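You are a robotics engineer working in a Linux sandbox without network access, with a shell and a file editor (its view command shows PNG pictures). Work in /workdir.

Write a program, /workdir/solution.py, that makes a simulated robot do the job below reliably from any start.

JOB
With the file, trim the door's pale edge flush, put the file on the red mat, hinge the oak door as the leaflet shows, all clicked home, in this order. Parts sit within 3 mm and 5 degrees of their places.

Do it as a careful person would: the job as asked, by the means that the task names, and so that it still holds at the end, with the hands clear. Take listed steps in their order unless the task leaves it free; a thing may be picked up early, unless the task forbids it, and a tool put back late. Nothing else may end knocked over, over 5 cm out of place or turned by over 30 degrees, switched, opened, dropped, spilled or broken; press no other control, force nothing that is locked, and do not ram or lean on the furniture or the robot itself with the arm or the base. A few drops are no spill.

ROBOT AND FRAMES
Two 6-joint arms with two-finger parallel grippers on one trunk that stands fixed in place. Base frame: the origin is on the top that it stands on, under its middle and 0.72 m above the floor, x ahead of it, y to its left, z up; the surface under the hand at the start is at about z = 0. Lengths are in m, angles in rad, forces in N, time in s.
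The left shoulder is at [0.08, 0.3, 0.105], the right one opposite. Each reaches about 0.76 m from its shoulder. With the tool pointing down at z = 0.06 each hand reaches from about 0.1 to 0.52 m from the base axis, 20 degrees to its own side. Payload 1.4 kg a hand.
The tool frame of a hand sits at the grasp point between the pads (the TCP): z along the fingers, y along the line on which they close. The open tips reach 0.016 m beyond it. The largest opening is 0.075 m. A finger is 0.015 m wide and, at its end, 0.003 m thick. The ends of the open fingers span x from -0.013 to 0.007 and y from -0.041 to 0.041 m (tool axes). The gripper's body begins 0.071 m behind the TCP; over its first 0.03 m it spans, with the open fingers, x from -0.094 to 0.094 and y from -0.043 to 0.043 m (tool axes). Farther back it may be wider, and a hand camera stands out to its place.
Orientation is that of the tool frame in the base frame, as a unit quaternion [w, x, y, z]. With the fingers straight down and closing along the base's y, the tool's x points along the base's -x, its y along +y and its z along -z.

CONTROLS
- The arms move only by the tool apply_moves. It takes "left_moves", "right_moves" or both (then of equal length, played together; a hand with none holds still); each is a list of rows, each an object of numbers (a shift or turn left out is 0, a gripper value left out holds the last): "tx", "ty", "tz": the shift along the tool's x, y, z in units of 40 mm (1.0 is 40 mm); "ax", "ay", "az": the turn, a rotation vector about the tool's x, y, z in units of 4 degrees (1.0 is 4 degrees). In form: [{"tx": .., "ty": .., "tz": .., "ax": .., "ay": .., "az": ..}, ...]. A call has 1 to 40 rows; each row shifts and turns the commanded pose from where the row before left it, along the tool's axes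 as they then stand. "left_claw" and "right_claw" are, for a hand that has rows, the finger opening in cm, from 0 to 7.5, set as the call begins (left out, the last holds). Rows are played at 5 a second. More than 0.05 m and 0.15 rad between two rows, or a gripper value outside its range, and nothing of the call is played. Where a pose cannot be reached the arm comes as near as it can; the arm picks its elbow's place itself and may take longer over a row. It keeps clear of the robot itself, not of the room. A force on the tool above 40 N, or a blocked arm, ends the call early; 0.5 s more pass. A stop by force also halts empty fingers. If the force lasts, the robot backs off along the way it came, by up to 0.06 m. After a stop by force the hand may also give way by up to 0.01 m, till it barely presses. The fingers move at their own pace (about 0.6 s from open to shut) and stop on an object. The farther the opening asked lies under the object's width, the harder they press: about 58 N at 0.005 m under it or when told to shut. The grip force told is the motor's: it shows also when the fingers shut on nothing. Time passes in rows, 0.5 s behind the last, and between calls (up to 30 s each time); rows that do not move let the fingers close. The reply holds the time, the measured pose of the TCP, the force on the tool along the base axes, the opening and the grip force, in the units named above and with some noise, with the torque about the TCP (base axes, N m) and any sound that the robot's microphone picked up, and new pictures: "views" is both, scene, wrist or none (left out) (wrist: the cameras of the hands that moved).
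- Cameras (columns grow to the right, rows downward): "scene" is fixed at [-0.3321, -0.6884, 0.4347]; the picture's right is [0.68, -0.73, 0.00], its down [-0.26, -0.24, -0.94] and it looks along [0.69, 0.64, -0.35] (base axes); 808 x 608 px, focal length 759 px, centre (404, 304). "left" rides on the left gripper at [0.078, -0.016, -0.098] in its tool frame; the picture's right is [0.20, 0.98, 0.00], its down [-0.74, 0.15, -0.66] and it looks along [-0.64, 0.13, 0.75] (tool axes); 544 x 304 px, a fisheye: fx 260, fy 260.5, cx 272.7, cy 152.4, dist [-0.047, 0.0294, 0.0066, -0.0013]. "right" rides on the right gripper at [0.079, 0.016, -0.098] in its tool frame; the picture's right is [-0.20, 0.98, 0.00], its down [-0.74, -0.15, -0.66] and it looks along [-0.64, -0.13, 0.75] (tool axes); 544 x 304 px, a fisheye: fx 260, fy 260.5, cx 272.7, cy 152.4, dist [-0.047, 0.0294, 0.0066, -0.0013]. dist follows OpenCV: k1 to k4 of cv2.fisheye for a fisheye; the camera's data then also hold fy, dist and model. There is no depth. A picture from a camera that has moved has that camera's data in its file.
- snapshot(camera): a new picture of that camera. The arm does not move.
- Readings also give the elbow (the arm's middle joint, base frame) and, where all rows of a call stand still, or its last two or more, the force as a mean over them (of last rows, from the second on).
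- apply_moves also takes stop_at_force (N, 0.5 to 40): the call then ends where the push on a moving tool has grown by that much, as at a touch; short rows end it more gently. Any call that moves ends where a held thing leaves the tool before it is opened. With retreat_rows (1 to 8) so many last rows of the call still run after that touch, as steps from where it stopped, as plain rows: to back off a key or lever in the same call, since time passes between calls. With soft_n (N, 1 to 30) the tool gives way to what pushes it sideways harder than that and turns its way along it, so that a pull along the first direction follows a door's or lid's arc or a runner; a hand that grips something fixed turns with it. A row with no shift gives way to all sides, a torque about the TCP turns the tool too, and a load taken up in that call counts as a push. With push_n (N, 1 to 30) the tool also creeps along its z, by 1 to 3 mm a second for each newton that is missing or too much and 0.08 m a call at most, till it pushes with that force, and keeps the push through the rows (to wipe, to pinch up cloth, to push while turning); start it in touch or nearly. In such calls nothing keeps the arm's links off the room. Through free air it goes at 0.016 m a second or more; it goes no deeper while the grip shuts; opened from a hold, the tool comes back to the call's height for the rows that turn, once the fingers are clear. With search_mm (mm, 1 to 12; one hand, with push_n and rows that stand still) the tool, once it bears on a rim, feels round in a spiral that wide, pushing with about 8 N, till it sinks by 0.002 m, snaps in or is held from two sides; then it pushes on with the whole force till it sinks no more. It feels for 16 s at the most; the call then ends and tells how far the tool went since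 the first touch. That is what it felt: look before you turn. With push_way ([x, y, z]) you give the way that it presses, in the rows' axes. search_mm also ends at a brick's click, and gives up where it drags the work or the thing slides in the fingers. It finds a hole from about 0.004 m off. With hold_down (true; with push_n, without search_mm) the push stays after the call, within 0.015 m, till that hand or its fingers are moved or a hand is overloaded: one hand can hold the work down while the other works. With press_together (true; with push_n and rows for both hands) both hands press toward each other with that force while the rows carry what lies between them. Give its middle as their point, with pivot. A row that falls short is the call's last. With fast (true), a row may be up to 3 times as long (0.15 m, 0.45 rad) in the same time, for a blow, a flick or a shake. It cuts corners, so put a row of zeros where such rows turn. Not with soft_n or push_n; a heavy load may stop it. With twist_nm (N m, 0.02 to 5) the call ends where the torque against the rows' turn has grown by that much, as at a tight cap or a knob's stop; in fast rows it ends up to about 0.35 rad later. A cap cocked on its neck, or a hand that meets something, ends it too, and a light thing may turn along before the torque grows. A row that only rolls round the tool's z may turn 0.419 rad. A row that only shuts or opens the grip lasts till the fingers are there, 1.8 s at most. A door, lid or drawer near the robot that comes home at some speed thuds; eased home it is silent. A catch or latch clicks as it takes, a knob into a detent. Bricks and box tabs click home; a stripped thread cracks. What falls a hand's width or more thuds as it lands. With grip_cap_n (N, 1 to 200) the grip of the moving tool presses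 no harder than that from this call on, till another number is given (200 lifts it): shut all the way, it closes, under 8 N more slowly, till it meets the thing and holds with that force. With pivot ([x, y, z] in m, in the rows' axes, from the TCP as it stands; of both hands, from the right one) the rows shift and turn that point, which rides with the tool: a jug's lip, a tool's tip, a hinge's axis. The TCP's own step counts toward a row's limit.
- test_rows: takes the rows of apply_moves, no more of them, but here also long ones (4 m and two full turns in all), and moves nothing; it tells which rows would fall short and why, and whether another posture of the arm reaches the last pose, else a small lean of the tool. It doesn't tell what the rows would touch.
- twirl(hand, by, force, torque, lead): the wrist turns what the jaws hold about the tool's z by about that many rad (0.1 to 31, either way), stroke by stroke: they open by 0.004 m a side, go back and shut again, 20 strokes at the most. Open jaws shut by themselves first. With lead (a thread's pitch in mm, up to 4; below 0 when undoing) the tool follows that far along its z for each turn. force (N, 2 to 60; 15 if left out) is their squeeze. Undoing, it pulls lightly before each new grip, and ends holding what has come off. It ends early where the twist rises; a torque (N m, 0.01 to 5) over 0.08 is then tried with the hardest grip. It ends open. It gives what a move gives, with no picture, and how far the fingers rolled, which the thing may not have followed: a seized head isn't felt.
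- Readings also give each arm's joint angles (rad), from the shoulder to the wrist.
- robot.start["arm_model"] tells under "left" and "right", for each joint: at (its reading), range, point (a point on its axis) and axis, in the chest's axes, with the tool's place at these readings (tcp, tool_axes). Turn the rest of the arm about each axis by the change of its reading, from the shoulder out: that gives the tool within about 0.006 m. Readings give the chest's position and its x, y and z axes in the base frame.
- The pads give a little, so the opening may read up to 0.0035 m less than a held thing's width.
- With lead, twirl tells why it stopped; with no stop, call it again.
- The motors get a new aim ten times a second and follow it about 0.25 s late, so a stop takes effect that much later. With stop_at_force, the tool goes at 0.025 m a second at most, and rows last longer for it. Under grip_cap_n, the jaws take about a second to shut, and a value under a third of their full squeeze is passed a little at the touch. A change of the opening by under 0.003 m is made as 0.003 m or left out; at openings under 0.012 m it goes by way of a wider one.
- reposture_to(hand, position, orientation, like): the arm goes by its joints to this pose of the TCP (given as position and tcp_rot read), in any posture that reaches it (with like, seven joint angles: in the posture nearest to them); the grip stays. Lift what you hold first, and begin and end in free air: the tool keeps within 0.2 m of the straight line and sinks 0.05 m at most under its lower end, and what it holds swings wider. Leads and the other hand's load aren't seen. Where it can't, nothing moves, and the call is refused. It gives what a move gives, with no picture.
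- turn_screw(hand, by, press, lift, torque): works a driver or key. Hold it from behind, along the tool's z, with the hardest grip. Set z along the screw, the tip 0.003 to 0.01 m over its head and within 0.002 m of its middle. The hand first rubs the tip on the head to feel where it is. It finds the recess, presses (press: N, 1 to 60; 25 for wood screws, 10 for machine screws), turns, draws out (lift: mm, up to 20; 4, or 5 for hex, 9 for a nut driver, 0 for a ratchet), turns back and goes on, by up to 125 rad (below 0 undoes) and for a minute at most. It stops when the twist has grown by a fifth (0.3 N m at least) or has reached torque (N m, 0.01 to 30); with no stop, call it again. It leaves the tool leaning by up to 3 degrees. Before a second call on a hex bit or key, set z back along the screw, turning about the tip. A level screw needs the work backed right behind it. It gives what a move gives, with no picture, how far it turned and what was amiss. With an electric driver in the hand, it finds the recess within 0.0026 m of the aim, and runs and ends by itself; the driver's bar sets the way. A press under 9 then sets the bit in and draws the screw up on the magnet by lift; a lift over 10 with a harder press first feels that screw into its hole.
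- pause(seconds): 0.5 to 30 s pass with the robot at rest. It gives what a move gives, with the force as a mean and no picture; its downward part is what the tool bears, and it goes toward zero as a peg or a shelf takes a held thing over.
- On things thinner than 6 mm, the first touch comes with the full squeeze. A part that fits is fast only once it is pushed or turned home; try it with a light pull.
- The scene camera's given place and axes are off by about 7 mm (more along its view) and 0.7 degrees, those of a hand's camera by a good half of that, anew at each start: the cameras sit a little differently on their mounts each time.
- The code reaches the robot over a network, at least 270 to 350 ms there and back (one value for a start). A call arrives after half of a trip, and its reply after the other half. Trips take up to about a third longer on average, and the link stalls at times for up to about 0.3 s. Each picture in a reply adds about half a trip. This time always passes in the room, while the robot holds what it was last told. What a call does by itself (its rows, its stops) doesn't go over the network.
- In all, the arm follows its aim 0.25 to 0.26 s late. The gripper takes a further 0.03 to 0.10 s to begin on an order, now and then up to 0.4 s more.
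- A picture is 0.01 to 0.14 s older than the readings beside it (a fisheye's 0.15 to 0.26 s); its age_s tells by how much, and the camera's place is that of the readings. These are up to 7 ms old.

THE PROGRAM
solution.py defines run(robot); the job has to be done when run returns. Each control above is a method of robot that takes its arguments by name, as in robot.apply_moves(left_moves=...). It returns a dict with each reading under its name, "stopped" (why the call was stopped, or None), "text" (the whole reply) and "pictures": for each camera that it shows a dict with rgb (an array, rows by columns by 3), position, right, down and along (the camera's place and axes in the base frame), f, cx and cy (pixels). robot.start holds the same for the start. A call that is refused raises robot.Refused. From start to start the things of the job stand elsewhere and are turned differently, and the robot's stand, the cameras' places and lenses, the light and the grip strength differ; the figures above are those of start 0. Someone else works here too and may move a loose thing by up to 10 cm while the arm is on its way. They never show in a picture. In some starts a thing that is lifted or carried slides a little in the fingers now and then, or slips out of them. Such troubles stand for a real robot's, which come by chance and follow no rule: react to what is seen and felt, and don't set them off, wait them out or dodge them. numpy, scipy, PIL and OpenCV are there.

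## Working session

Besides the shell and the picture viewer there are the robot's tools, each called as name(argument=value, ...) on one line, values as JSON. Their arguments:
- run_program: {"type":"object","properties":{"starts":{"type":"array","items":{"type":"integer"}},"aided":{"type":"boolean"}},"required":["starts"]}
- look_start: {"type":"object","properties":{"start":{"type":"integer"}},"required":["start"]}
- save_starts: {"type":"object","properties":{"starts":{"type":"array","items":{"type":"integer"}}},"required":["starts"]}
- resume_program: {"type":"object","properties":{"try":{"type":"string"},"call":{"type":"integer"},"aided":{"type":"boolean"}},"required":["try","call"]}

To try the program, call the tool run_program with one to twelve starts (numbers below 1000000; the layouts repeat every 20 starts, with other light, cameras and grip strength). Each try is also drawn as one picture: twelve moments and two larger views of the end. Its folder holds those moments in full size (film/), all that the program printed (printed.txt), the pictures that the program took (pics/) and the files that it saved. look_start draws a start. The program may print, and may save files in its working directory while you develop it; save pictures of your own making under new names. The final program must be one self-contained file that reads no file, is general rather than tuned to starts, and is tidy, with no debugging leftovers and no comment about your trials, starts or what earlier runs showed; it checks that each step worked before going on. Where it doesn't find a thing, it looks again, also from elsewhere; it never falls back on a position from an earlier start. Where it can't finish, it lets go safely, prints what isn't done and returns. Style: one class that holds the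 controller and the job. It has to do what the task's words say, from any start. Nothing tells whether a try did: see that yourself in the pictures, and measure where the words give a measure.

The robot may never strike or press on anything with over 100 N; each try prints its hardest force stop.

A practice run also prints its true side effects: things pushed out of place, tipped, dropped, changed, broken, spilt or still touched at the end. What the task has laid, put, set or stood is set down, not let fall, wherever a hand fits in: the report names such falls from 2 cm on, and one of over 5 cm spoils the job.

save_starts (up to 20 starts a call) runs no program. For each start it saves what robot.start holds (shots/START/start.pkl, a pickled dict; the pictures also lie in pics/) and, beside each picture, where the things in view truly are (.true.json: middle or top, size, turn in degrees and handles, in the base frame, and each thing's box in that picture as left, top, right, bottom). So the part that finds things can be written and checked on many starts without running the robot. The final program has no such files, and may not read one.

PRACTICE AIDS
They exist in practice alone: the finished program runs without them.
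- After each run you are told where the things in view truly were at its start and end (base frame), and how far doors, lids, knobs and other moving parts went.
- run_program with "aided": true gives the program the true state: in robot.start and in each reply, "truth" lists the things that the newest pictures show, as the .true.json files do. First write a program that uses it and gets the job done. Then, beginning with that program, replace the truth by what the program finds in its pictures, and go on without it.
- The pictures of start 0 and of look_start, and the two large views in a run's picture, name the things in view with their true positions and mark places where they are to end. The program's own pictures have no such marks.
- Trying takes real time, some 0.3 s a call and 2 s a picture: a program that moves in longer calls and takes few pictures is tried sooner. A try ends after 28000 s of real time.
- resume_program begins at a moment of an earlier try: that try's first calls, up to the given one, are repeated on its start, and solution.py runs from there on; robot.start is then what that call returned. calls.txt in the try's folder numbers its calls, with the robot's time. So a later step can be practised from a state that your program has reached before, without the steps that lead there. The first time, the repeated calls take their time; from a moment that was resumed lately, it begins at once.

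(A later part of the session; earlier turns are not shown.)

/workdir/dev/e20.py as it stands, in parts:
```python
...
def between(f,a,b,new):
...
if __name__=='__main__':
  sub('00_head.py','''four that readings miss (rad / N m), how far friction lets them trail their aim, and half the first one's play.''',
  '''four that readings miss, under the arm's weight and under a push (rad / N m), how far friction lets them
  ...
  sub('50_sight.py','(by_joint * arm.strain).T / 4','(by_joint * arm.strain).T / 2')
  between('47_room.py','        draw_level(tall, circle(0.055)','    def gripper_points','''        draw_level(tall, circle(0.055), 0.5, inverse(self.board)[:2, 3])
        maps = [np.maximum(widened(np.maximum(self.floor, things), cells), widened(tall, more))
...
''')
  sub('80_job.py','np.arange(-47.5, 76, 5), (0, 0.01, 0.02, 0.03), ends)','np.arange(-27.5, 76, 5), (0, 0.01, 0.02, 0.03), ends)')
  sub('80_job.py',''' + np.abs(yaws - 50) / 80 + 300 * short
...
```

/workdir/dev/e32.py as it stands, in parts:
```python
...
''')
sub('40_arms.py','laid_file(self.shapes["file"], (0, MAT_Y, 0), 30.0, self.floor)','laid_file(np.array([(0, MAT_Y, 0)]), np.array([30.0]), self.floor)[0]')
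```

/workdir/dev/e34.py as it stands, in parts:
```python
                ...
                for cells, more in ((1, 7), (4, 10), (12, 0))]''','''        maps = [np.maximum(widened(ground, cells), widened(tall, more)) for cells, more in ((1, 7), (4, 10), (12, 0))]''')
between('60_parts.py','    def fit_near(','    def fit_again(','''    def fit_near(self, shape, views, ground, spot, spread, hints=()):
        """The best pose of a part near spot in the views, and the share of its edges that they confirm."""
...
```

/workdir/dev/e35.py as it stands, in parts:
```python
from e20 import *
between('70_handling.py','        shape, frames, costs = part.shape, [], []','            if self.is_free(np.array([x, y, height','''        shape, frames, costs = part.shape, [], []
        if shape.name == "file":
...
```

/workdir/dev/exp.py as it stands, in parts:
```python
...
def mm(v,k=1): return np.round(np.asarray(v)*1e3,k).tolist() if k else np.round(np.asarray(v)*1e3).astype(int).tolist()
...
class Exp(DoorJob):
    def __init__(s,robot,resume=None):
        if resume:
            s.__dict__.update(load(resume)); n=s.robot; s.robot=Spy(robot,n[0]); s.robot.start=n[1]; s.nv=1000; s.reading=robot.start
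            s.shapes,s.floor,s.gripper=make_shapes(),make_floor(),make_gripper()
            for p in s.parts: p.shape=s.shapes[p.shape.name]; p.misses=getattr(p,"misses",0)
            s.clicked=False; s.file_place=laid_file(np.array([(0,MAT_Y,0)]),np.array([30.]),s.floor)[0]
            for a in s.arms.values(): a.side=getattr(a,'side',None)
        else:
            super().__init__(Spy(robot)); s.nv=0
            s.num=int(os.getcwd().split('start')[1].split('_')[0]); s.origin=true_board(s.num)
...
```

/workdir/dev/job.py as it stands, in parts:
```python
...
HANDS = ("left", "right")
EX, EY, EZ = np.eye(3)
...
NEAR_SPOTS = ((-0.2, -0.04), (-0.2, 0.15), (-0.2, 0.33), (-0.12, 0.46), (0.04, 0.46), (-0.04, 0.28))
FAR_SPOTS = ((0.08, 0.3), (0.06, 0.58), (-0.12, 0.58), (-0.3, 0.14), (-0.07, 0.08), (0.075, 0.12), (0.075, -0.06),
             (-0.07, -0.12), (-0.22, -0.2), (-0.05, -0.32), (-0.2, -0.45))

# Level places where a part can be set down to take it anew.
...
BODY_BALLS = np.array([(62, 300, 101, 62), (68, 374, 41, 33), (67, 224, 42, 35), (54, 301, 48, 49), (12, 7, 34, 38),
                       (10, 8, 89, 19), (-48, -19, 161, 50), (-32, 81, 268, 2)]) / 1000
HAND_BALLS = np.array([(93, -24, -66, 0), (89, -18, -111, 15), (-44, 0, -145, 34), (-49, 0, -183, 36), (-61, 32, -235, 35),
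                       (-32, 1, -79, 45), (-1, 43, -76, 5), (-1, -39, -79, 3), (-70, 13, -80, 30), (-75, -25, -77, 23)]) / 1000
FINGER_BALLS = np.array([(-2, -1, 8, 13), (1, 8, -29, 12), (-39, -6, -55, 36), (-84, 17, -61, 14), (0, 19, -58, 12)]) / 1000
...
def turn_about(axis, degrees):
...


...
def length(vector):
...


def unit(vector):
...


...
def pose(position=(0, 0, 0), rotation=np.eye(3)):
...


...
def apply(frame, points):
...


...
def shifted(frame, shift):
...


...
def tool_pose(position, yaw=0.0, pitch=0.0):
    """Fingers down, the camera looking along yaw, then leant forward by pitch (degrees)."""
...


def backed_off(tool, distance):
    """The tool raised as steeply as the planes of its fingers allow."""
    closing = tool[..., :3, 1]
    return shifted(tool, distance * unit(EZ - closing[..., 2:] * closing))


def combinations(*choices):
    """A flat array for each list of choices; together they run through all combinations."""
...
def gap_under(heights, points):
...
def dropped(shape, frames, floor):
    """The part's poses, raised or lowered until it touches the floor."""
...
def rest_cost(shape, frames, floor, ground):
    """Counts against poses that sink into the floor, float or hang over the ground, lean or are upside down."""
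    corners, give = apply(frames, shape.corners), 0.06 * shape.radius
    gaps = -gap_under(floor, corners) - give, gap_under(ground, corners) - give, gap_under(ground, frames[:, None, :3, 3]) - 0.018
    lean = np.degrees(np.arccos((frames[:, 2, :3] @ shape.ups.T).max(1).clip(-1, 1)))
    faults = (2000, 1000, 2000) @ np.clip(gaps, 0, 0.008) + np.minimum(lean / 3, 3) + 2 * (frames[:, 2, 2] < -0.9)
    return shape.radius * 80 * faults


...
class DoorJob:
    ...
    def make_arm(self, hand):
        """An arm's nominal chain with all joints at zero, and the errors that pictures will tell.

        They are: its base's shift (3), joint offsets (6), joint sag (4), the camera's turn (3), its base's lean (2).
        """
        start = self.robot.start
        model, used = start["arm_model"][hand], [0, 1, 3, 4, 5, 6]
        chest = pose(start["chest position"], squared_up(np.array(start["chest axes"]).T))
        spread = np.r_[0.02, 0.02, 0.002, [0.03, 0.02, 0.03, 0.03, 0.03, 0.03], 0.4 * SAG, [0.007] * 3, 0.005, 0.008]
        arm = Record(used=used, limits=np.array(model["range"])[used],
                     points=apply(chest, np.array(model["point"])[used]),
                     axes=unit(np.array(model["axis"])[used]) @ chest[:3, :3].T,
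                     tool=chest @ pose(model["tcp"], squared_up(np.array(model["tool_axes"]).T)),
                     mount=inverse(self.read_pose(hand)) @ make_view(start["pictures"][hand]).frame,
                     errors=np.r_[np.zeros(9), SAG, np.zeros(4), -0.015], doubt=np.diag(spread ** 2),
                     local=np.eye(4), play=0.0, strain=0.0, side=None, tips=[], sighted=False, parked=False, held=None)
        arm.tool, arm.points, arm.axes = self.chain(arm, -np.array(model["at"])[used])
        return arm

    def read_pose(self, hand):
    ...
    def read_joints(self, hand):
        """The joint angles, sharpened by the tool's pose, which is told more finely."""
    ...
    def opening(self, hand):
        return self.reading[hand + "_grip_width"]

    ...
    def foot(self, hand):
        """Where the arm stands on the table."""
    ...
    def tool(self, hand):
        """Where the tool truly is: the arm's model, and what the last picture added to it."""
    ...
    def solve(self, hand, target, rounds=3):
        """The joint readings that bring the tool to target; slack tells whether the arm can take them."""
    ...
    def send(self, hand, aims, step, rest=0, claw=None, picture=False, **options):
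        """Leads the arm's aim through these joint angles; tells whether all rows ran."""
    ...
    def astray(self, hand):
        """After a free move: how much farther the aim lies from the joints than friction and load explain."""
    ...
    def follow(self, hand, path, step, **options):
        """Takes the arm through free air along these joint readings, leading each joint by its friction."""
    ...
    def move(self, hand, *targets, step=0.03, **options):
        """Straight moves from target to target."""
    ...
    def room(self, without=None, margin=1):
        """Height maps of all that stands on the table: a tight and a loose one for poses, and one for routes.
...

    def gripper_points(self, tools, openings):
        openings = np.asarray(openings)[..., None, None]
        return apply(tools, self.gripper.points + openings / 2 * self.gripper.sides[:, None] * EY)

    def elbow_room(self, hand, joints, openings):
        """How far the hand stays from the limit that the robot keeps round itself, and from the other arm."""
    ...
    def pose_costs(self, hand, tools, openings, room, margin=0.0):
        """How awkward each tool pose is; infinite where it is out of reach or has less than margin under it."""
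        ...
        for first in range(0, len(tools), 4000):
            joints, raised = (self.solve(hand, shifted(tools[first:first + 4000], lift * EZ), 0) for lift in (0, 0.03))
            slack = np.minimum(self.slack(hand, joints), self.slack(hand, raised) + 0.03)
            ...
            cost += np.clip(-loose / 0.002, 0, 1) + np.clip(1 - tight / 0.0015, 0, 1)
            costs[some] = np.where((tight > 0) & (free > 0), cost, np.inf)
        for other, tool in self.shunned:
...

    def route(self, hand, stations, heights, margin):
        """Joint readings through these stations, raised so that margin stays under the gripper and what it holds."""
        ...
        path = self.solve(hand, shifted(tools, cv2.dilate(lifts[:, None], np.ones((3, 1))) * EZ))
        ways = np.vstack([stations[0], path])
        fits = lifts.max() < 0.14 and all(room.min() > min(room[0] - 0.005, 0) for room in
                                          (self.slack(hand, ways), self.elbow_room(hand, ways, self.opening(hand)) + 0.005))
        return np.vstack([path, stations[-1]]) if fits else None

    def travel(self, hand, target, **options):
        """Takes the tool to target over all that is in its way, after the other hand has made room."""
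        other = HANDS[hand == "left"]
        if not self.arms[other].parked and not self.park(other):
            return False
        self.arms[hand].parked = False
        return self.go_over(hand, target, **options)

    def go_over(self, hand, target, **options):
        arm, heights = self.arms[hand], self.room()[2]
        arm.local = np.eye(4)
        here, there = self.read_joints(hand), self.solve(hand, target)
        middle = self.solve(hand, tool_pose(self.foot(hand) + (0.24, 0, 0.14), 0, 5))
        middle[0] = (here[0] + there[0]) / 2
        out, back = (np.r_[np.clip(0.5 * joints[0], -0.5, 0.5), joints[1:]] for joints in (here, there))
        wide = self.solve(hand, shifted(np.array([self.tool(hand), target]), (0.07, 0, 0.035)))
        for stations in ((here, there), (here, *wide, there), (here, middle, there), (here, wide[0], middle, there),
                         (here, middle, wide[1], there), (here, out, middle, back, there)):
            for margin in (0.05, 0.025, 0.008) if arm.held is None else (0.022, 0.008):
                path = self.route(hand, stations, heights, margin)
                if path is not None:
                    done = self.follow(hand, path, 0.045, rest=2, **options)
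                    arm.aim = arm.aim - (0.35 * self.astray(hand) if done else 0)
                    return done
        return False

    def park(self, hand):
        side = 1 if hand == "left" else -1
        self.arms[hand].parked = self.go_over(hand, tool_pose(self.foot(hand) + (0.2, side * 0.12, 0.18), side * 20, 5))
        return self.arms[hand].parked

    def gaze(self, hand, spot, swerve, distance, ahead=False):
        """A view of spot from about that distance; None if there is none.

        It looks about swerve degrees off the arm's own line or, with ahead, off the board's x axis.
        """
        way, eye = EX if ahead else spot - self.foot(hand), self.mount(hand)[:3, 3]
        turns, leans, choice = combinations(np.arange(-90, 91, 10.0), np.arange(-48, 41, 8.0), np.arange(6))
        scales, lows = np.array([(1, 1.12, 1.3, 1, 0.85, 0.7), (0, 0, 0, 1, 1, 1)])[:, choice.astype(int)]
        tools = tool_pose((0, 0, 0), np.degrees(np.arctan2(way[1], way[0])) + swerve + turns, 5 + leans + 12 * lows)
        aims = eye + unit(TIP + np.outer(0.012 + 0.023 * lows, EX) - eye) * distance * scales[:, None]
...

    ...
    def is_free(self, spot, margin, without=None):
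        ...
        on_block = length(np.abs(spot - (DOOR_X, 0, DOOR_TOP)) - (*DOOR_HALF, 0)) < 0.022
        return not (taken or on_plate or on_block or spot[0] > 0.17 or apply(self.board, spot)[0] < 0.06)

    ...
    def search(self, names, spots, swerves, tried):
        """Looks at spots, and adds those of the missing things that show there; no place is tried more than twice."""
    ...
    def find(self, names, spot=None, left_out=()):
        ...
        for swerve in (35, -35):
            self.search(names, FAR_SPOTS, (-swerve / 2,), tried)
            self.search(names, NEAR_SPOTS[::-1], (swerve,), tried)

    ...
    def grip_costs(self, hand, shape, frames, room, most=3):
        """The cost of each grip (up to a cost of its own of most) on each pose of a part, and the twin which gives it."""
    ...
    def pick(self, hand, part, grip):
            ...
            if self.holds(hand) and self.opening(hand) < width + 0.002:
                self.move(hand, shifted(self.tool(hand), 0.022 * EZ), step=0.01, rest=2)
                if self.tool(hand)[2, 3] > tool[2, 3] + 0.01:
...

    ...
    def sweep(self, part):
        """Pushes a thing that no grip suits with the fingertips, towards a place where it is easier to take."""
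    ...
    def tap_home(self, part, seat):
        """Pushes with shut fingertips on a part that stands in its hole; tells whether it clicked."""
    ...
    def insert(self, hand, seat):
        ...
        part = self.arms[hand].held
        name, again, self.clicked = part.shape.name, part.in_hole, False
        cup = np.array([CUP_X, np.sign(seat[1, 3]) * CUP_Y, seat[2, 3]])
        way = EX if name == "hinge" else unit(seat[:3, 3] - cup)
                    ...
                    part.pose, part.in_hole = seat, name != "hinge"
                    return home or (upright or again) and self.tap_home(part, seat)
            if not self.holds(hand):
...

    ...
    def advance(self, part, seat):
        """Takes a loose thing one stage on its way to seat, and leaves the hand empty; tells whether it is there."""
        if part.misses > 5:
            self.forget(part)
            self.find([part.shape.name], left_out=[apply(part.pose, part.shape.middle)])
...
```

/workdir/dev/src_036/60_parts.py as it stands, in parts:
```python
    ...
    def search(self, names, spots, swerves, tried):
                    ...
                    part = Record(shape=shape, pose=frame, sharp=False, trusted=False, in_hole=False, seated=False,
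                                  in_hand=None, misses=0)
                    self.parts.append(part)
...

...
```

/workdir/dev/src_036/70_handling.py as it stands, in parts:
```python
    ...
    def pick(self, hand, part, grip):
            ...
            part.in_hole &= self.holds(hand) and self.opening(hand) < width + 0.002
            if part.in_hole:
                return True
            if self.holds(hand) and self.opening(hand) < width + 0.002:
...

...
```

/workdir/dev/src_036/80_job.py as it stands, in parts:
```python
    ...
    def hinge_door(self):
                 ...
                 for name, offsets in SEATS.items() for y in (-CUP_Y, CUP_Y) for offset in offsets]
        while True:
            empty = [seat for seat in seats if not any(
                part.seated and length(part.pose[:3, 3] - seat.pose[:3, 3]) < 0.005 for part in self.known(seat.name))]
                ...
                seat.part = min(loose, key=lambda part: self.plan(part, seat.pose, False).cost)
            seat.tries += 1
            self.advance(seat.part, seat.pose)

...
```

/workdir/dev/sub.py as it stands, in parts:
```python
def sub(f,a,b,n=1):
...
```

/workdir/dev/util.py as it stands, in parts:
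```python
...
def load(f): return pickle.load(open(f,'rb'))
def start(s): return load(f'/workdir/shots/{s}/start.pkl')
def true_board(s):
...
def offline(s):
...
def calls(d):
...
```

```bash
cd /workdir/dev; cat > t109.py <<'E'
from util import *
import glob,re
j=offline(0); rows=[]
for d in sorted(glob.glob('/workdir/runs/03[1-9]_*')):
    try: C=calls(d)
    except Exception: continue
    prev=None
    for n,name,k,o in C:
        m=re.search(r"(\w+) hand out of reach.*\(row (\d+): (.*?); short by ([\d.]+) m and ([\d.]+)",o['text'])
        if m and 'body' in m[3]:
            h=m[1]; j.reading=o; q=j.read_joints(h); T=j.read_pose(h); w=j.opening(h)
            arm=j.arms[h]; mirror=np.array([1,np.sign(arm.points[0,1]),1])
            balls=np.vstack([HAND_BALLS,FINGER_BALLS,FINGER_BALLS*(1,-1,1,1)]); sides=np.repeat((0,.5,-.5),(10,5,5))[:,None]*EY
            M=apply(T,(balls[:,:3]+w*sides)*mirror); M[:,1]=abs(M[:,1]); G=length(M[:,None]-BODY_BALLS[:,:3])-BODY_BALLS[:,3]-balls[:,3:]
            i,b=np.unravel_index(G.argmin(),G.shape)
            print(d[-12:],n,h,m[2],'/',len(k[h+'_moves']),'short',m[4],'at',np.round(T[:3,3]*1e3),'q',q,'w %.0f->%.0f'%(prev[h+'_grip_width']*1e3,w*1e3),'free %.0f'%(j.elbow_room(h,q,w)*1e3),'%.0f'%(j.elbow_room(h,q,.075)*1e3),i,b)
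        prev=o
E
OMP_NUM_THREADS=1 python t109.py
```

```text
031_start167 201 right 2 / 4 short 0.005 at [ 217. -287.   53.] q [ 0.08 -0.46  2.45  0.97  1.44 -0.53] w 50->50 free 2 2 0 0
031_start170 277 left 3 / 5 short 0.005 at [131. 353.  67.] q [-0.46  0.14  2.24  1.42  1.64 -0.1 ] w 75->75 free 7 7 10 1
031_start170 278 left 4 / 6 short 0.007 at [133. 358.  69.] q [-0.58  0.15  2.22  1.43  1.61 -0.05] w 75->75 free 5 5 10 1
031_start170 286 left 4 / 6 short 0.009 at [134. 357.  69.] q [-0.58  0.16  2.22  1.43  1.6  -0.05] w 75->75 free 5 5 10 1
031_start170 287 left 4 / 6 short 0.017 at [131. 351.  76.] q [-0.46  0.11  2.23  1.45  1.63 -0.1 ] w 75->75 free 10 10 10 1
031_start170 288 left 4 / 6 short 0.018 at [131. 357.  71.] q [-0.58  0.16  2.22  1.44  1.61 -0.05] w 75->75 free 3 3 10 1
031_start170 293 left 11 / 13 short 0.01 at [129. 352.  65.] q [-0.38  0.14  2.26  1.4   1.67 -0.15] w 75->75 free 9 9 10 1
031_start170 294 left 6 / 8 short 0.014 at [133. 362.  68.] q [-0.62  0.17  2.21  1.43  1.61 -0.05] w 75->75 free 4 4 10 1
/034_start85 130 left 32 / 34 short 0.01 at [151. 231.  67.] q [ 1.18 -0.13  2.34  1.3   1.79 -0.54] w 74->31 free 25 6 15 2
/035_start56 109 left 10 / 12 short 0.022 at [182. 345.  69.] q [-0.72 -0.52  2.44  1.21  1.53  1.07] w 75->7 free 27 1 6 0
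/035_start90 51 left 18 / 20 short 0.026 at [180. 320.  70.] q [-0.08 -0.54  2.41  1.35  1.88  1.71] w 75->6 free 27 1 5 0
/035_start90 134 left 12 / 14 short 0.021 at [180. 355.  63.] q [-0.36 -0.54  2.44  1.23  1.88  1.43] w 75->8 free 27 1 6 0
036_start237 262 left 26 / 28 short 0.034 at [ 80. 176.  76.] q [ 1.03 -0.03  2.22  1.36  1.39  0.42] w 22->22 free 1 -4 10 2
036_start237 263 left 5 / 8 short 0.003 at [ 77. 172.  74.] q [ 1.22 -0.1   2.22  1.31  1.49  0.33] w 22->22 free 6 5 10 2
036_start237 304 left 21 / 23 short 0.023 at [ 72. 170.  70.] q [1.28 0.15 2.12 1.41 1.53 0.42] w 22->25 free 3 3 10 2
036_start237 305 left 17 / 20 short 0.005 at [ 79. 178.  76.] q [1.01 0.04 2.2  1.39 1.37 0.39] w 25->25 free -1 -5 10 2
036_start237 306 left 9 / 11 short 0.022 at [ 70. 169.  72.] q [ 1.38 -0.11  2.22  1.31  1.61  0.52] w 25->25 free 6 5 10 2
036_start237 307 left 8 / 11 short 0.004 at [ 89. 189.  76.] q [1.19 0.14 2.14 1.44 1.52 0.13] w 25->6 free -1 10 15 2
036_start237 311 right 19 / 23 short 0.014 at [ 27. 177. 149.] q [1.87 0.46 1.35 0.86 2.48 1.08] w 75->75 free 3 3 2 7
036_start237 313 right 6 / 12 short 0.004 at [  2. 178. 101.] q [1.86 0.53 1.36 0.85 2.29 1.08] w 75->75 free 10 10 3 7
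```

```bash
cd /workdir/dev; cat > t108.py <<'E'
from util import *
import glob,sys,json
for d in sorted(glob.glob('/workdir/runs/03[1-9]_*')):
    if '035_' in d: continue
    try: C=calls(d)
    except Exception: continue
    s=int(d.split('start')[1]); o0=true_board(s)
    ok=lambda t:any(t['name'].endswith(w) for w in('pin','cover','hinge','file')) and 'goal' not in t['name']
    seen=[]; first=[]
    for f in glob.glob(f'/workdir/shots/{s%20}/pics/*.true.json'):
        first+=[(t['name'],np.array(t['centre'])) for t in json.load(open(f))['things'] if ok(t)]
    seen=list(first); held={}
    for n,name,k,o in C:
        for t in filter(ok,o.get('truth') or []):
            c=np.array(t['centre'])
            if any(a==t['name'] and length(c-p)<.012 for a,p in seen): continue
            seen.append((t['name'],c))
            tip=min(length(c-o[h+'_position']) for h in HANDS)
            if tip<(.12 if 'file' in t['name'] else .06) and min(o[h+'_grip_width'] for h in HANDS)<.03 and min(o[h+'_grip_width'] for h in HANDS)>.005 and max(o[h+'_gripper_force'] for h in HANDS)>5: continue
            b=c-o0
            if c[2]>.045 and not 'file' in t['name']: continue
            gone=[p for a,p in first if a==t['name'] and .02<length(c-p)<.12 and not any(u['name']==a and length(p-u['centre'])<.01 for u in o['truth'])]
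            print(d[-12:],n,'t%.0f'%o['time'],t['name'][-5:],'base',np.round(c*1e3).astype(int),'t',t['tilt'],'from',[(np.round(p[:2]*1e3).astype(int).tolist(),round(length(c-p)*1e3)) for p in {tuple(p):p for p in gone}.values()][:2])
E
OMP_NUM_THREADS=1 python t108.py | cut -c1-150
```

```text
031_start160 23 t132 g pin base [294 517   7] t 91 from [([233, 477], 73)]
031_start161 256 t1028 g pin base [388  80  26] t 91 from []
031_start162 154 t719 hinge base [353 269  30] t 19 from [([275, 315], 91)]
031_start164 1 t3 g pin base [136 253   6] t 91 from []
031_start164 189 t813 g pin base [140 250  31] t 94 from []
031_start164 190 t818 g pin base [324 416  42] t 94 from []
031_start164 191 t820 g pin base [323 416  29] t 94 from []
031_start164 235 t939 g pin base [260 507  30] t 91 from [([259, 508], 24), ([181, 470], 89)]
031_start164 236 t943 g pin base [422 417  42] t 92 from []
031_start164 237 t944 g pin base [419 416  26] t 91 from []
031_start164 319 t1214 cover base [444 265  39] t 0 from []
031_start164 335 t1252 cover base [444 315  40] t 0 from [([444, 265], 54), ([444, 315], 21)]
031_start167 112 t548 file base [ 308 -174   28] t 2 from [([319, -225], 52)]
031_start167 168 t774 file base [187  35  57] t 16 from []
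031_start167 197 t900 file base [ 260 -258   28] t 1 from [([319, -225], 68)]
031_start167 232 t1020 file base [ 337 -217   28] t 2 from []
031_start167 331 t1378 hinge base [276 294  35] t 21 from [([225, 315], 56)]
031_start170 32 t200 g pin base [ 98 355   7] t 91 from [([178, 348], 80)]
031_start170 107 t537 file base [ 380 -159   28] t 1 from []
031_start170 168 t778 hinge base [314 560  16] t 1 from []
031_start174 301 t1320 g pin base [272 370  33] t 0 from [([274, 369], 22)]
031_start174 302 t1324 g pin base [274 326  25] t 91 from [([274, 369], 45)]
031_start174 315 t1386 g pin base [162 111  34] t 180 from [([160, 112], 23)]
031_start174 316 t1390 g pin base [244 214  42] t 180 from []
031_start174 317 t1391 g pin base [245 215  30] t 180 from []
031_start176 40 t229 g pin base [326 484   8] t 99 from [([328, 463], 23)]
031_start176 46 t238 file base [ 368 -249   28] t 2 from [([369, -275], 26)]
031_start176 145 t727 hinge base [302 253  30] t 19 from [([275, 265], 30)]
031_start176 290 t1143 cover base [377 480  29] t 90 from [([375, 480], 20)]
/032_start48 23 t136 g pin base [160 171   7] t 91 from [([143, 86], 87)]
/032_start64 3 t10 g pin base [136 253   6] t 91 from []
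/034_start41 40 t212 hinge base [245 208  30] t 19 from [([225, 215], 22)]
/034_start41 151 t534 g pin base [264 171  24] t 91 from [([319, 235], 85)]
/034_start41 330 t1055 cover base [401 141  25] t 0 from [([394, 215], 75)]
/034_start44 1 t3 g pin base [136 253   6] t 91 from []
/034_start74 206 t758 g pin base [407 372  28] t 91 from [([408, 371], 22)]
/034_start74 207 t760 g pin base [322 317  37] t 91 from [([408, 371], 106), ([274, 369], 75)]
/034_start74 209 t764 g pin base [321 318  25] t 90 from [([408, 371], 104), ([274, 369], 71)]
/034_start74 399 t1329 cover base [122 262   9] t 90 from [([176, 185], 94)]
/034_start77 249 t1087 cover base [320 378  30] t 41 from [([317, 376], 24)]
/034_start88 265 t867 cover base [446 165  39] t 0 from [([444, 165], 20), ([444, 215], 54)]
/034_start93 64 t307 g pin base [174 162   7] t 91 from [([191, 204], 46)]
/034_start93 136 t549 g pin base [371 469  28] t 91 from [([371, 468], 22), ([309, 420], 81)]
/034_start93 178 t678 g pin base [175 160  29] t 92 from [([191, 204], 48)]
/034_start93 179 t683 g pin base [324 363  37] t 92 from [([371, 468], 119), ([309, 420], 64)]
/034_start93 180 t685 g pin base [326 364  25] t 91 from [([371, 468], 115), ([309, 420], 60)]
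/034_start93 223 t811 cover base [447 214  39] t 0 from [([444, 215], 20)]
/034_start99 25 t142 g pin base [146 227  11] t 180 from [([183, 277], 62)]
/034_start99 154 t580 g pin base [322 422  29] t 91 from [([291, 369], 64), ([322, 422], 23)]
/034_start99 278 t964 g pin base [256 208  29] t 174 from [([183, 277], 102)]
036_start209 517 t1612 cover base [395 215  38] t 0 from [([394, 265], 53)]
036_start212 199 t940 g pin base [259 151  25] t 91 from []
036_start212 200 t942 g pin base [283 164  25] t 91 from []
036_start215 1 t4 g pin base [125 395   6] t 91 from []
036_start215 26 t155 g pin base [ 54 473   7] t 91 from []
036_start216 115 t587 g pin base [326 484   7] t 91 from [([328, 463], 23)]
036_start216 270 t1061 cover base [377 482  30] t 90 from [([375, 480], 21)]
036_start218 78 t422 file base [ 382 -217   40] t 10 from [([369, -325], 109)]
036_start230 146 t715 hinge base [312 563  16] t 1 from []
036_start234 225 t937 g pin base [408 371  28] t 91 from [([408, 371], 22)]
036_start237 26 t157 g pin base [ 70 182   7] t 91 from [([145, 139], 86)]
036_start239 339 t1212 cover base [172 123  28] t 41 from [([172, 123], 22)]
036_start239 340 t1217 cover base [322 222  37] t 1 from []
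036_start239 341 t1218 cover base [318 221  25] t 1 from []
```

```bash
cd /workdir/dev; cat e20.py | head -12
cat > e37.py <<'E'
from e20 import *
sub('10_geometry.py','''def backed_off(tool, distance):
    """The tool raised as steeply as the planes of its fingers allow."""
    closing = tool[..., :3, 1]
    return shifted(tool, distance * unit(EZ - closing[..., 2:] * closing))


''','')
sub('47_room.py','''    def gripper_points(self, tools, openings):''','''    def way_up(self, tools):
        """The way in which each tool pose is left: up, and slanting outward next to an arm's foot."""
        offsets = (tools[..., None, :3, 3] - [self.foot(hand) for hand in HANDS]) * (1, 1, 0)
        offsets[..., 1] -= np.clip(offsets[..., 1], -0.075, 0.075)
        return EZ + (unit(offsets) * np.clip((0.085 - length(offsets)) / 0.03, 0, 1)[..., None]).sum(-2)

    def backed_off(self, tools, distance):
        """The tool poses taken that far away, as nearly on their way up as the planes of the fingers allow."""
        way, closing = self.way_up(tools), tools[..., :3, 1]
        return shifted(tools, distance * unit(way - (way * closing).sum(-1, keepdims=True) * closing))

    def gripper_points(self, tools, openings):''')
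between('47_room.py','''            joints, raised = (self.solve(hand, shifted(tools[first:first + 4000]''','''            lean = np.degrees''','''            joints = self.solve(hand, tools[first:first + 4000], 0)
            some = np.flatnonzero(self.slack(hand, joints) > 0.05)
            some, joints = first + some, joints[some]
            raised = self.solve(hand, self.backed_off(tools[some], 0.03), 0)
            slack = np.minimum(self.slack(hand, joints), self.slack(hand, raised) + 0.03).clip(0.01)
            points = self.gripper_points(tools[some], openings[some]) - np.outer(self.gripper.margins, EZ)
            tight, loose = (gap_under(heights, points) - margin for heights in room[:2])
            free = self.elbow_room(hand, joints, openings[some])
            near = (free > 0) & (free < 0.03) & (tight > 0)
            for stage in (joints + raised) / 2, raised:
                free[near] = np.minimum(free[near], self.elbow_room(hand, stage[near], openings[some][near]))
''')
sub('47_room.py','costs[some] = np.where((tight > 0) & (free > 0), cost, np.inf)','costs[some] = np.where((tight > 0) & (free > 0) & (slack > 0.05), cost, np.inf)')
import re
for f in ('70_handling.py',):
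    t=open('src/'+f).read(); t=re.sub(r'(?<![.\w])backed_off\(','self.backed_off(',t); open('src/'+f,'w').write(t)
sub('70_handling.py','self.move(hand, shifted(self.tool(hand), 0.022 * EZ), step=0.01, rest=2)','self.move(hand, shifted(self.tool(hand), 0.022 * self.way_up(tool)), step=0.01, rest=2)')
between('47_room.py','''    def travel(self, hand, target''','''    def gaze(''','''    def travel(self, hand, target, **options):
        """Takes the tool to target over all that is in its way, after the other hand has made room."""
        arm, other = self.arms[hand], HANDS[hand == "left"]
        if not self.arms[other].parked and not self.park(other):
            return False
        claw, narrow = options.get("claw", 1), self.elbow_room(hand, self.solve(hand, target), 0.075) < 0.03
        if narrow and claw < self.opening(hand) - 0.005:
            self.send(hand, [], 1, rest=4, claw=claw)
        path = self.find_route(hand, target)
        if path is None and arm.held is None and not arm.parked and self.park(hand):
            path = self.find_route(hand, target)
        return path is not None and self.take_route(hand, path, **options)

    def find_route(self, hand, target):
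        """Joint readings that lead to target, as directly and with as much room as there is; None if none do."""
        arm, heights = self.arms[hand], self.room()[2]
        arm.local = np.eye(4)
        here, there = self.read_joints(hand), self.solve(hand, target)
        middle = self.solve(hand, tool_pose(self.foot(hand) + (0.26, 0, 0.14), 0, 15))
        middle[0] = (here[0] + there[0]) / 2
        out, back = (np.r_[np.clip(0.5 * joints[0], -0.5, 0.5), joints[1:]] for joints in (here, there))
        ends = np.array([self.tool(hand), target])
        wide, astern = (self.solve(hand, tools) for tools in (shifted(ends, (0.07, 0, 0.035)), ends @ pose(-0.06 * EZ)))
        for stations in ((), wide, [middle], (wide[0], middle), (middle, wide[1]), (out, middle, back), astern,
                         (astern[0], middle), (middle, astern[1])):
            for margin in (0.05, 0.025, 0.008) if arm.held is None else (0.022, 0.008):
                path = self.route(hand, (here, *stations, there), heights, margin)
                if path is not None:
                    return path
        return None

    def take_route(self, hand, path, **options):
        """Follows a route, and keeps the part of it that was gone as a way back."""
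        arm, here = self.arms[hand], self.read_joints(hand)
        done = self.follow(hand, path, 0.045, rest=2, **options)
        arm.aim = arm.aim - (0.35 * self.astray(hand) if done else 0)
        arm.parked = False
        arm.ways_back = [np.vstack([path[:length(path - self.read_joints(hand)).argmin()][::-1], here])] + arm.ways_back[:2]
        return done

    def park(self, hand):
        """Takes the hand out of the way; where no route leads there, it first goes back the way it came."""
        arm, side = self.arms[hand], 1 if hand == "left" else -1
        for way_back in arm.ways_back + [None]:
            path = self.find_route(hand, tool_pose(self.foot(hand) + (0.22, side * 0.12, 0.18), side * 20, 18))
            arm.parked = path is not None and self.take_route(hand, path)
            if arm.parked or way_back is None:
                return arm.parked
            self.follow(hand, way_back, 0.045, rest=2)

''')
sub('40_arms.py','tips=[], sighted=False, parked=False, held=None)','tips=[], ways_back=[], sighted=False,\n                     parked=False, held=None)')
sub('47_room.py','''        ways = np.vstack([stations[0], path])
        fits = lifts.max() < 0.14 and all(room.min() > min(room[0] - 0.005, 0) for room in
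                                          (self.slack(hand, ways), self.elbow_room(hand, ways, self.opening(hand)) + 0.005))
        return np.vstack([path, stations[-1]]) if fits else None''','''        path[:, 3] -= np.clip(path[:, 3] - arm.limits[3, 1] + 0.03, 0, 0.12)
        ways = np.vstack([np.linspace(stations[0], path[0], 4), path, np.linspace(path[-1], stations[-1], 4)])
        slack, free = self.slack(hand, ways), self.elbow_room(hand, ways, self.opening(hand))
        fits = lifts.max() < 0.14 and slack.min() > min(slack[0] - 0.005, 0.01) and free.min() > min(free[[0, -1]].min() - 0.002, 0.004)
        return np.vstack([path, stations[-1]]) if fits else None''')
sub('60_parts.py','''        return not (taken or on_plate or on_block or spot[0] > 0.17 or apply(self.board, spot)[0] < 0.06)''','''        from_pole = apply(self.board, spot)[:2]
        return not (taken or on_plate or on_block or spot[0] > 0.17 or from_pole[0] < 0 or length(from_pole) < 0.06)''')
sub('60_parts.py','''            self.search(names, FAR_SPOTS, (-swerve / 2,), tried)
''','''            self.search(names, self.foot("left")[:2] + FOOT_SPOTS, (swerve,), tried)
            self.search(names, FAR_SPOTS, (-swerve / 2,), tried)
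''')
sub('00_head.py','''FAR_SPOTS = ((0.08, 0.3), (0.06, 0.58), (-0.12, 0.58), (-0.3, 0.14), (-0.07, 0.08), (0.075, 0.12), (0.075, -0.06),
             (-0.07, -0.12), (-0.22, -0.2), (-0.05, -0.32), (-0.2, -0.45))
''','''FAR_SPOTS = ((0.08, 0.3), (0.06, 0.58), (-0.12, 0.58), (-0.07, 0.08), (0.075, 0.12), (0.075, -0.06), (-0.07, -0.12),
             (-0.22, -0.2), (-0.05, -0.32), (-0.2, -0.45))

# More such places, from the left arm's foot.
FOOT_SPOTS = ((0.03, -0.16), (0.07, 0), (0.03, 0.17))
''')
sub('70_handling.py','''        name, again, self.clicked = part.shape.name, part.in_hole, False
''','''        name, again = part.shape.name, part.in_hole
        self.clicked &= again
''')
sub('70_handling.py','''                    return home or (upright or again) and self.tap_home(part, seat)''','''                    return home or self.clicked or (upright or again) and self.tap_home(part, seat)''')
sub('80_job.py','''        if part.misses > 5:
''','''        if part.in_hole and self.clicked:
            part.seated = True
            return True
        if part.misses > 5:
''')
E
python e37.py; sh build.sh; grep -n "go_over\|backed_off" job.py exp.py | cut -c1-120
```

```text
from sub import sub
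def between(f,a,b,new):
    f='/workdir/dev/src/'+f; s=open(f).read(); i=s.index(a); k=s.index(b,i); open(f,'w').write(s[:i]+new+s[k:])
if __name__=='__main__':
  sub('00_head.py','''four that readings miss (rad / N m), how far friction lets them trail their aim, and half the first one's play.''',
  '''four that readings miss, under the arm's weight and under a push (rad / N m), how far friction lets them
# trail their aim, and half the first one's play.''')
  sub('00_head.py','''SAG = np.array([0.001, 0.0027, 0.014, 0.03])
''','''SAG = np.array([0.001, 0.0027, 0.014, 0.03])
GIVE = np.array([0.0007, 0.0002, 0.006, 0.0135])
''')
  sub('45_moves.py','strains = torques * np.r_[0, SAG, 0]','strains = torques * np.r_[0, GIVE, 0]')
job.py:1024:    def backed_off(self, tools, distance):
job.py:1054:            raised = self.solve(hand, self.backed_off(tools[some], 0.03), 0)
job.py:1532:        if not self.travel(hand, self.backed_off(tool, 0.03), claw=opening, picture=True):
job.py:1546:        if self.move(hand, self.backed_off(tool, 0.012), self.backed_off(tool, 0.001), step=0.012, rest=1):
job.py:1582:        self.move(hand, self.backed_off(tool, 0.012), self.backed_off(tool, 0.03), step=0.008)
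job.py:1663:        if np.isfinite(totals.min()) and self.travel(hand, self.backed_off(start, 0.03), claw=FORK, picture=
job.py:1665:            if self.move(hand, self.backed_off(start, 0.01), start, step=0.008) and self.settle(hand, start,
job.py:1667:            self.move(hand, self.backed_off(self.tool(hand), 0.03), step=0.008)
```

```bash
cd /workdir/dev; for d in ../runs/036_* ../runs/034_*; do echo -n "$(grep -c 'heard: snap' $d/trace.txt) "; done; echo; cat ../runs/03*/trace.txt | grep -o "heard:.*" | sort | uniq -c; cat > e38.py <<'E'
from e20 import *
sub('80_job.py','''        if part.in_hole and self.clicked:
            part.seated = True
            return True
''','')
sub('80_job.py','''        if part.in_hole:
            height, part.pose''','''        if part.in_hole and (self.clicked or part.pushes >= 4 and offset[2] < 0.002):
            if not self.clicked:
                print(f"A {part.shape.name} sits flush and goes no deeper, but it was not heard to click.")
            part.pose, part.seated = seat, True
            return True
        if part.in_hole:
            height, part.pose''')
sub('70_handling.py','''        self.clicked &= again
''','''        self.clicked, part.pushes = self.clicked and again, again * (part.pushes + 1)
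''')
sub('60_parts.py','in_hand=None, misses=0)','in_hand=None, misses=0, pushes=0)')
sub('80_job.py','''        while True:
            empty =''','''        last = None
        while True:
            empty =''')
sub('80_job.py','''            seat.tries += 1
''','''            self.clicked, last, seat.tries = self.clicked and seat is last, seat, seat.tries + 1
''')
E
python e38.py; sh build.sh; sed -i 's/p.misses=getattr(p,"misses",0)/p.misses=getattr(p,"misses",0); p.pushes=getattr(p,"pushes",0)/; s/a.side=getattr(a,.side.,None)/a.side=getattr(a,"side",None); a.ways_back=getattr(a,"ways_back",[])/' exp.py; grep -n "pushes\|ways_back" exp.py | cut -c1-200; cat t105.py | cut -c1-250; sed -n '/^def make_shapes/,/^def /p' src/30_shapes.py
```

```text
0 6 6 6 6 3 6 6 6 6 3 6 6 6 6 6 6 5 5 6 6 6 6 6 
    174 heard: snap
30:            for p in s.parts: p.shape=s.shapes[p.shape.name]; p.misses=getattr(p,"misses",0); p.pushes=getattr(p,"pushes",0)
32:            for a in s.arms.values(): a.side=getattr(a,"side",None); a.ways_back=getattr(a,"ways_back",[])
"""maps of grip cost (digit) and sweep feasibility near the left foot"""
from exp import *
import sys
class T(DoorJob):
    def travel(s,*a,**k): return False
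    def note(s,w,*a): s.got=a
lay,name,rest,yaw=int(sys.argv[1]),sys.argv[2],int(sys.argv[3]),float(sys.argv[4])
j=T(Record(start=start(lay))); j.board=pose(true_board(lay)); S=j.shapes[name]; f=j.foot('left'); print(lay,name,rest,yaw,'foot',mm(f,0))
ys=f[1]+np.arange(.18,-.37,-.03); t=time.time()
print('      ',' '.join('%3d'%(y*1e3) for y in ys))
for x in (-.19,-.21,-.235,-.26,-.29):
    row=[]
    for y in ys:
        sp=np.array([x,y,0.01])
        if not j.is_free(sp,.01) or x+j.board[0,3]<.06: row.append('  .'); continue
        F=dropped(S,pose((x,y,0),turn_about(EZ,yaw)@S.rests[rest]),j.floor); p=Record(shape=S,pose=F,in_hand=None); j.parts=[p]; j.shunned=[]
        room=j.room(p); c=min((j.grip_costs(h,S,F[None],room,9)[0]+S.grips.costs).min() for h in HANDS)
        if np.isfinite(c): row.append('%3d'%c)
        else: j.got=None; j.sweep(p); row.append(' XX' if j.got is None else ' %s%d'%(j.got[0][0].upper(),min(9,j.got[3]/2)))
        j.parts=[]
    print('%6d'%(x*1e3),' '.join(row))
print('%.0fs'%(time.time()-t))
def make_shapes():
    """Each part's origin lies on the face that it is seated with."""
    flange = [(0.018, 0.017), (-0.001, 0.032), (-0.0185, 0.032), (-0.0185, -0.032), (-0.001, -0.032), (0.018, -0.017)]
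    hinge = [prism(circle(0.017), -0.011, 0), prism(flange, 0, 0.0026),
             prism(rectangle(-0.0128, 0.011, 0.0104), 0.0026, FLANGE_TOP, -1),
             prism(rectangle(-0.0036, 0.0085, 0.006), FLANGE_TOP, 0.0126),
             prism(rectangle(0.0085, 0.069, 0.0075), 0.008, ARM_TOP - 0.0002),
             prism(rectangle(SLOT_X - 0.0102, SLOT_X + 0.0105, 0.003), ARM_TOP - 0.0002, ARM_TOP),
             prism(circle(0.0035, 0.0635, 12), ARM_TOP - 0.0002, ARM_TOP)]
    hinge += [prism(circle(HOLE_RADIUS, HOLE_X - CUP_X, 12) + (0, y), 0.0026, FLANGE_TOP, -1) for y in (-HOLE_Y, HOLE_Y)]
    hinge_grips = [(closing, 0.015, (x, 0, 0.016), (0.005, 0), cost)
                   for closing in (EY, -EY) for x, cost in ((0.017, 0), (0.024, 0.4), (0.034, 1.5))]
    pin = [prism(circle(0.0065), 0, 0.0095, 1), prism(circle(0.0022, count=12), -0.0117, 0, 1)]
    pin_grips = [(EY, 0.013, (0, 0, 0.0055), reach, cost)
                 for reach, cost in (((0.0035, 0), 0), ((0.0016, 0), 0.4), ((0.0012, 0.002), 3.2))]
    pin_grips += [(closing, 0.022, (0, 0, -0.001), (0.004, 0), ROUGH) for closing in (EZ, -EZ)]
    pin_grips += [(turn_about(EX, askew) @ EY, 0.015, (0, 0, 0.005), (0.0016, 0), 3.5 + abs(askew) / 25)
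                  for askew in (-50.0, -32.0, -16.0, 16.0, 32.0, 50.0)]
    cover = [prism(rectangle(-0.0182, 0.0182, 0.0079), 0, 0.0073, -1),
             prism(rectangle(-0.01, 0.01, 0.0025), -0.0061, 0, -1)]
    cover_grips = [(closing, width, (0, 0, z), (depth, 0), cost + more)
                   for closing, width, cost in ((EY, 0.016, 0), (EX, 0.037, ROUGH))
                   for z, depth, more in ((0.0042, 0.0024, 0), (0.0053, 0.0013, 0.5))]
    cover_grips += [(EX, 0.037, (0, y, 0.0045), (0.0015, 0.0035), 3.5) for y in (-0.004, 0, 0.004)]
    cover_grips += [(closing, 0.0135, (0, 0, 0.0006), (0.002, 0), 3.5) for closing in (EZ, -EZ)]
    along_x = np.array([EY, EZ, EX])
    blade = [(0.1885, 0.0118), (-0.06, 0.0118), (-0.0746, 0.005), (-0.0746, -0.005), (-0.06, -0.0118), (0.1885, -0.0118)]
    file = [prism(blade, -0.0027, 0.0027), prism(circle(0.0073, count=12), -0.086, -0.0746, 1, along_x),
            prism(circle(0.0105, count=12), -0.14, -0.086, -1, along_x),
            prism(circle(0.011, count=12), -0.1885, -0.14, -1, along_x)]
    file_grips = [(closing, width, (x, 0, 0), (depth, 0), cost) for closing in (EY, -EY) for width, x, depth, cost in
                  ((0.025, FILE_GRIP, 0.0055, 0), (0.025, FILE_GRIP, 0.0012, 1), (0.025, -0.02, 0.0012, 1.2),
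                   (0.022, -0.1, 0.006, 1.5))]
    return {"file": make_shape("file", file, 100, {0: 2}, 1, file_grips, (-0.078 * EX, 0.028)),
            "hinge": make_shape("hinge", hinge, 160, {0: 2}, 1, hinge_grips),
            "pin": make_shape("pin", pin, 50, {0: 2, 90: 2, 180: 2}, 24, pin_grips),
            "cover": make_shape("cover", cover, 64, {0: 2, 41: 5, 90: 2, 180: 2}, 2, cover_grips)}


def make_gripper():
```

```bash
cd /workdir/dev; cat > t110.py <<'E'
"""near-foot maps: per cell and yaw: g grip (left) G grip (right), s/S sweep only, x nothing, r no route"""
from exp import *
import sys
class T(DoorJob):
    def travel(s,*a,**k): return False
    def note(s,w,*a): s.got=a
lay,name,rest=int(sys.argv[1]),sys.argv[2],int(sys.argv[3])
j=T(Record(start=start(lay))); j.board=pose(true_board(lay)); S=j.shapes[name]; f=j.foot('left'); print(lay,name,rest,'foot',mm(f,0))
j.reading=dict(j.reading)
dys=(.15,.125,.105,.08,.04,0,-.04,-.08,-.105,-.125,-.15); t=time.time()
print('     ',' '.join('%4d'%(y*1e3) for y in dys))
def routed(h,tool,op):
    j.reading[h+'_grip_width']=op
    return j.find_route(h,j.backed_off(tool,.03)) is not None
for dx in (.08,.062,.048,.025,0,-.025):
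    row=[]
    for dy in dys:
        sp=f+(dx,dy,0.01); cell=''
        for yaw in (0,50,100,150):
            F=dropped(S,pose((*sp[:2],0),turn_about(EZ,float(yaw+180*(int(dy*1e3+dx*1e3)%2)))@S.rests[rest]),j.floor); C=apply(F,S.corners)-f
            if ((abs(C[:,0])<.036)&(abs(C[:,1])<.1)).any() or (length(C[:,:2])<.042).any(): cell+='.'; continue
            p=Record(shape=S,pose=F,in_hand=None); j.parts=[p]; j.shunned=[]
            room=j.room(p); R=[j.grip_costs(h,S,F[None],room,9) for h in HANDS]; c=np.array([r[0][0]+S.grips.costs for r in R])
            if np.isfinite(c.min()):
                side,g=np.unravel_index(c.argmin(),c.shape); tool=F@S.twins[R[side][1][0,g]]@S.grips.frames[g]
                cell+='gG'[side] if routed(HANDS[side],tool,S.grips.widths[g]+FINGER_ROOM) else 'r'
            else:
                j.got=None; j.sweep(p); cell+='x' if j.got is None or not np.isfinite(j.got[3]) else 'sS'[j.got[0]=='right'] if routed(j.got[0],j.got[1],FORK) else 'R'
            j.parts=[]
        row.append(cell)
    print('%5d'%(dx*1e3),' '.join(row),flush=True)
print('%.0fs'%(time.time()-t))
E
(OMP_NUM_THREADS=1 timeout 550 python -W ignore t110.py 17 pin 1 > /tmp/m1.txt 2>&1 &  OMP_NUM_THREADS=1 timeout 550 python -W ignore t110.py 17 cover 2 > /tmp/m2.txt 2>&1; wait); cat /tmp/m1.txt /tmp/m2.txt
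```

```text
17 pin 1 foot [-309, 370, 0]
       150  125  105   80   40    0  -40  -80 -105 -125 -150
   80 gggg gggg gggg gggg gggg rggg gggr gggg gggg gggg gggg
   62 gggg gggg gggg grgg Rrgg RxxR rRgR gggg gggG gggg gggg
   48 gggg gggg rggr Rggg xxxx .... xxxx rggg gggg gggg gggg
   25 gggg grgg .... .... .... .... .... .... .... gggg gggg
    0 grgg rrrr .... .... .... .... .... .... .... ggrr ggrg
  -25 grrg rrrg .... .... .... .... .... .... .... ggrr rgrg
68s
17 cover 2 foot [-309, 370, 0]
       150  125  105   80   40    0  -40  -80 -105 -125 -150
   80 gggg gggg gggg gggg RRgg ssgs sggR gggg gggg gggg gggg
   62 gggg gggg gggg gggg RgRR xxsx RRsR gggg gggg gggg gggg
   48 gggg gggg g.gr .Rg. .xx. .... .xx. .gg. .gg. gggg gggg
   25 gggg gggg .... .... .... .... .... .... .... gggg ggGg
    0 grgg rrgr .... .... .... .... .... .... .... RSsg ggrg
  -25 grrg rrgg .... .... .... .... .... .... .... rRrr rgrg
70s
```

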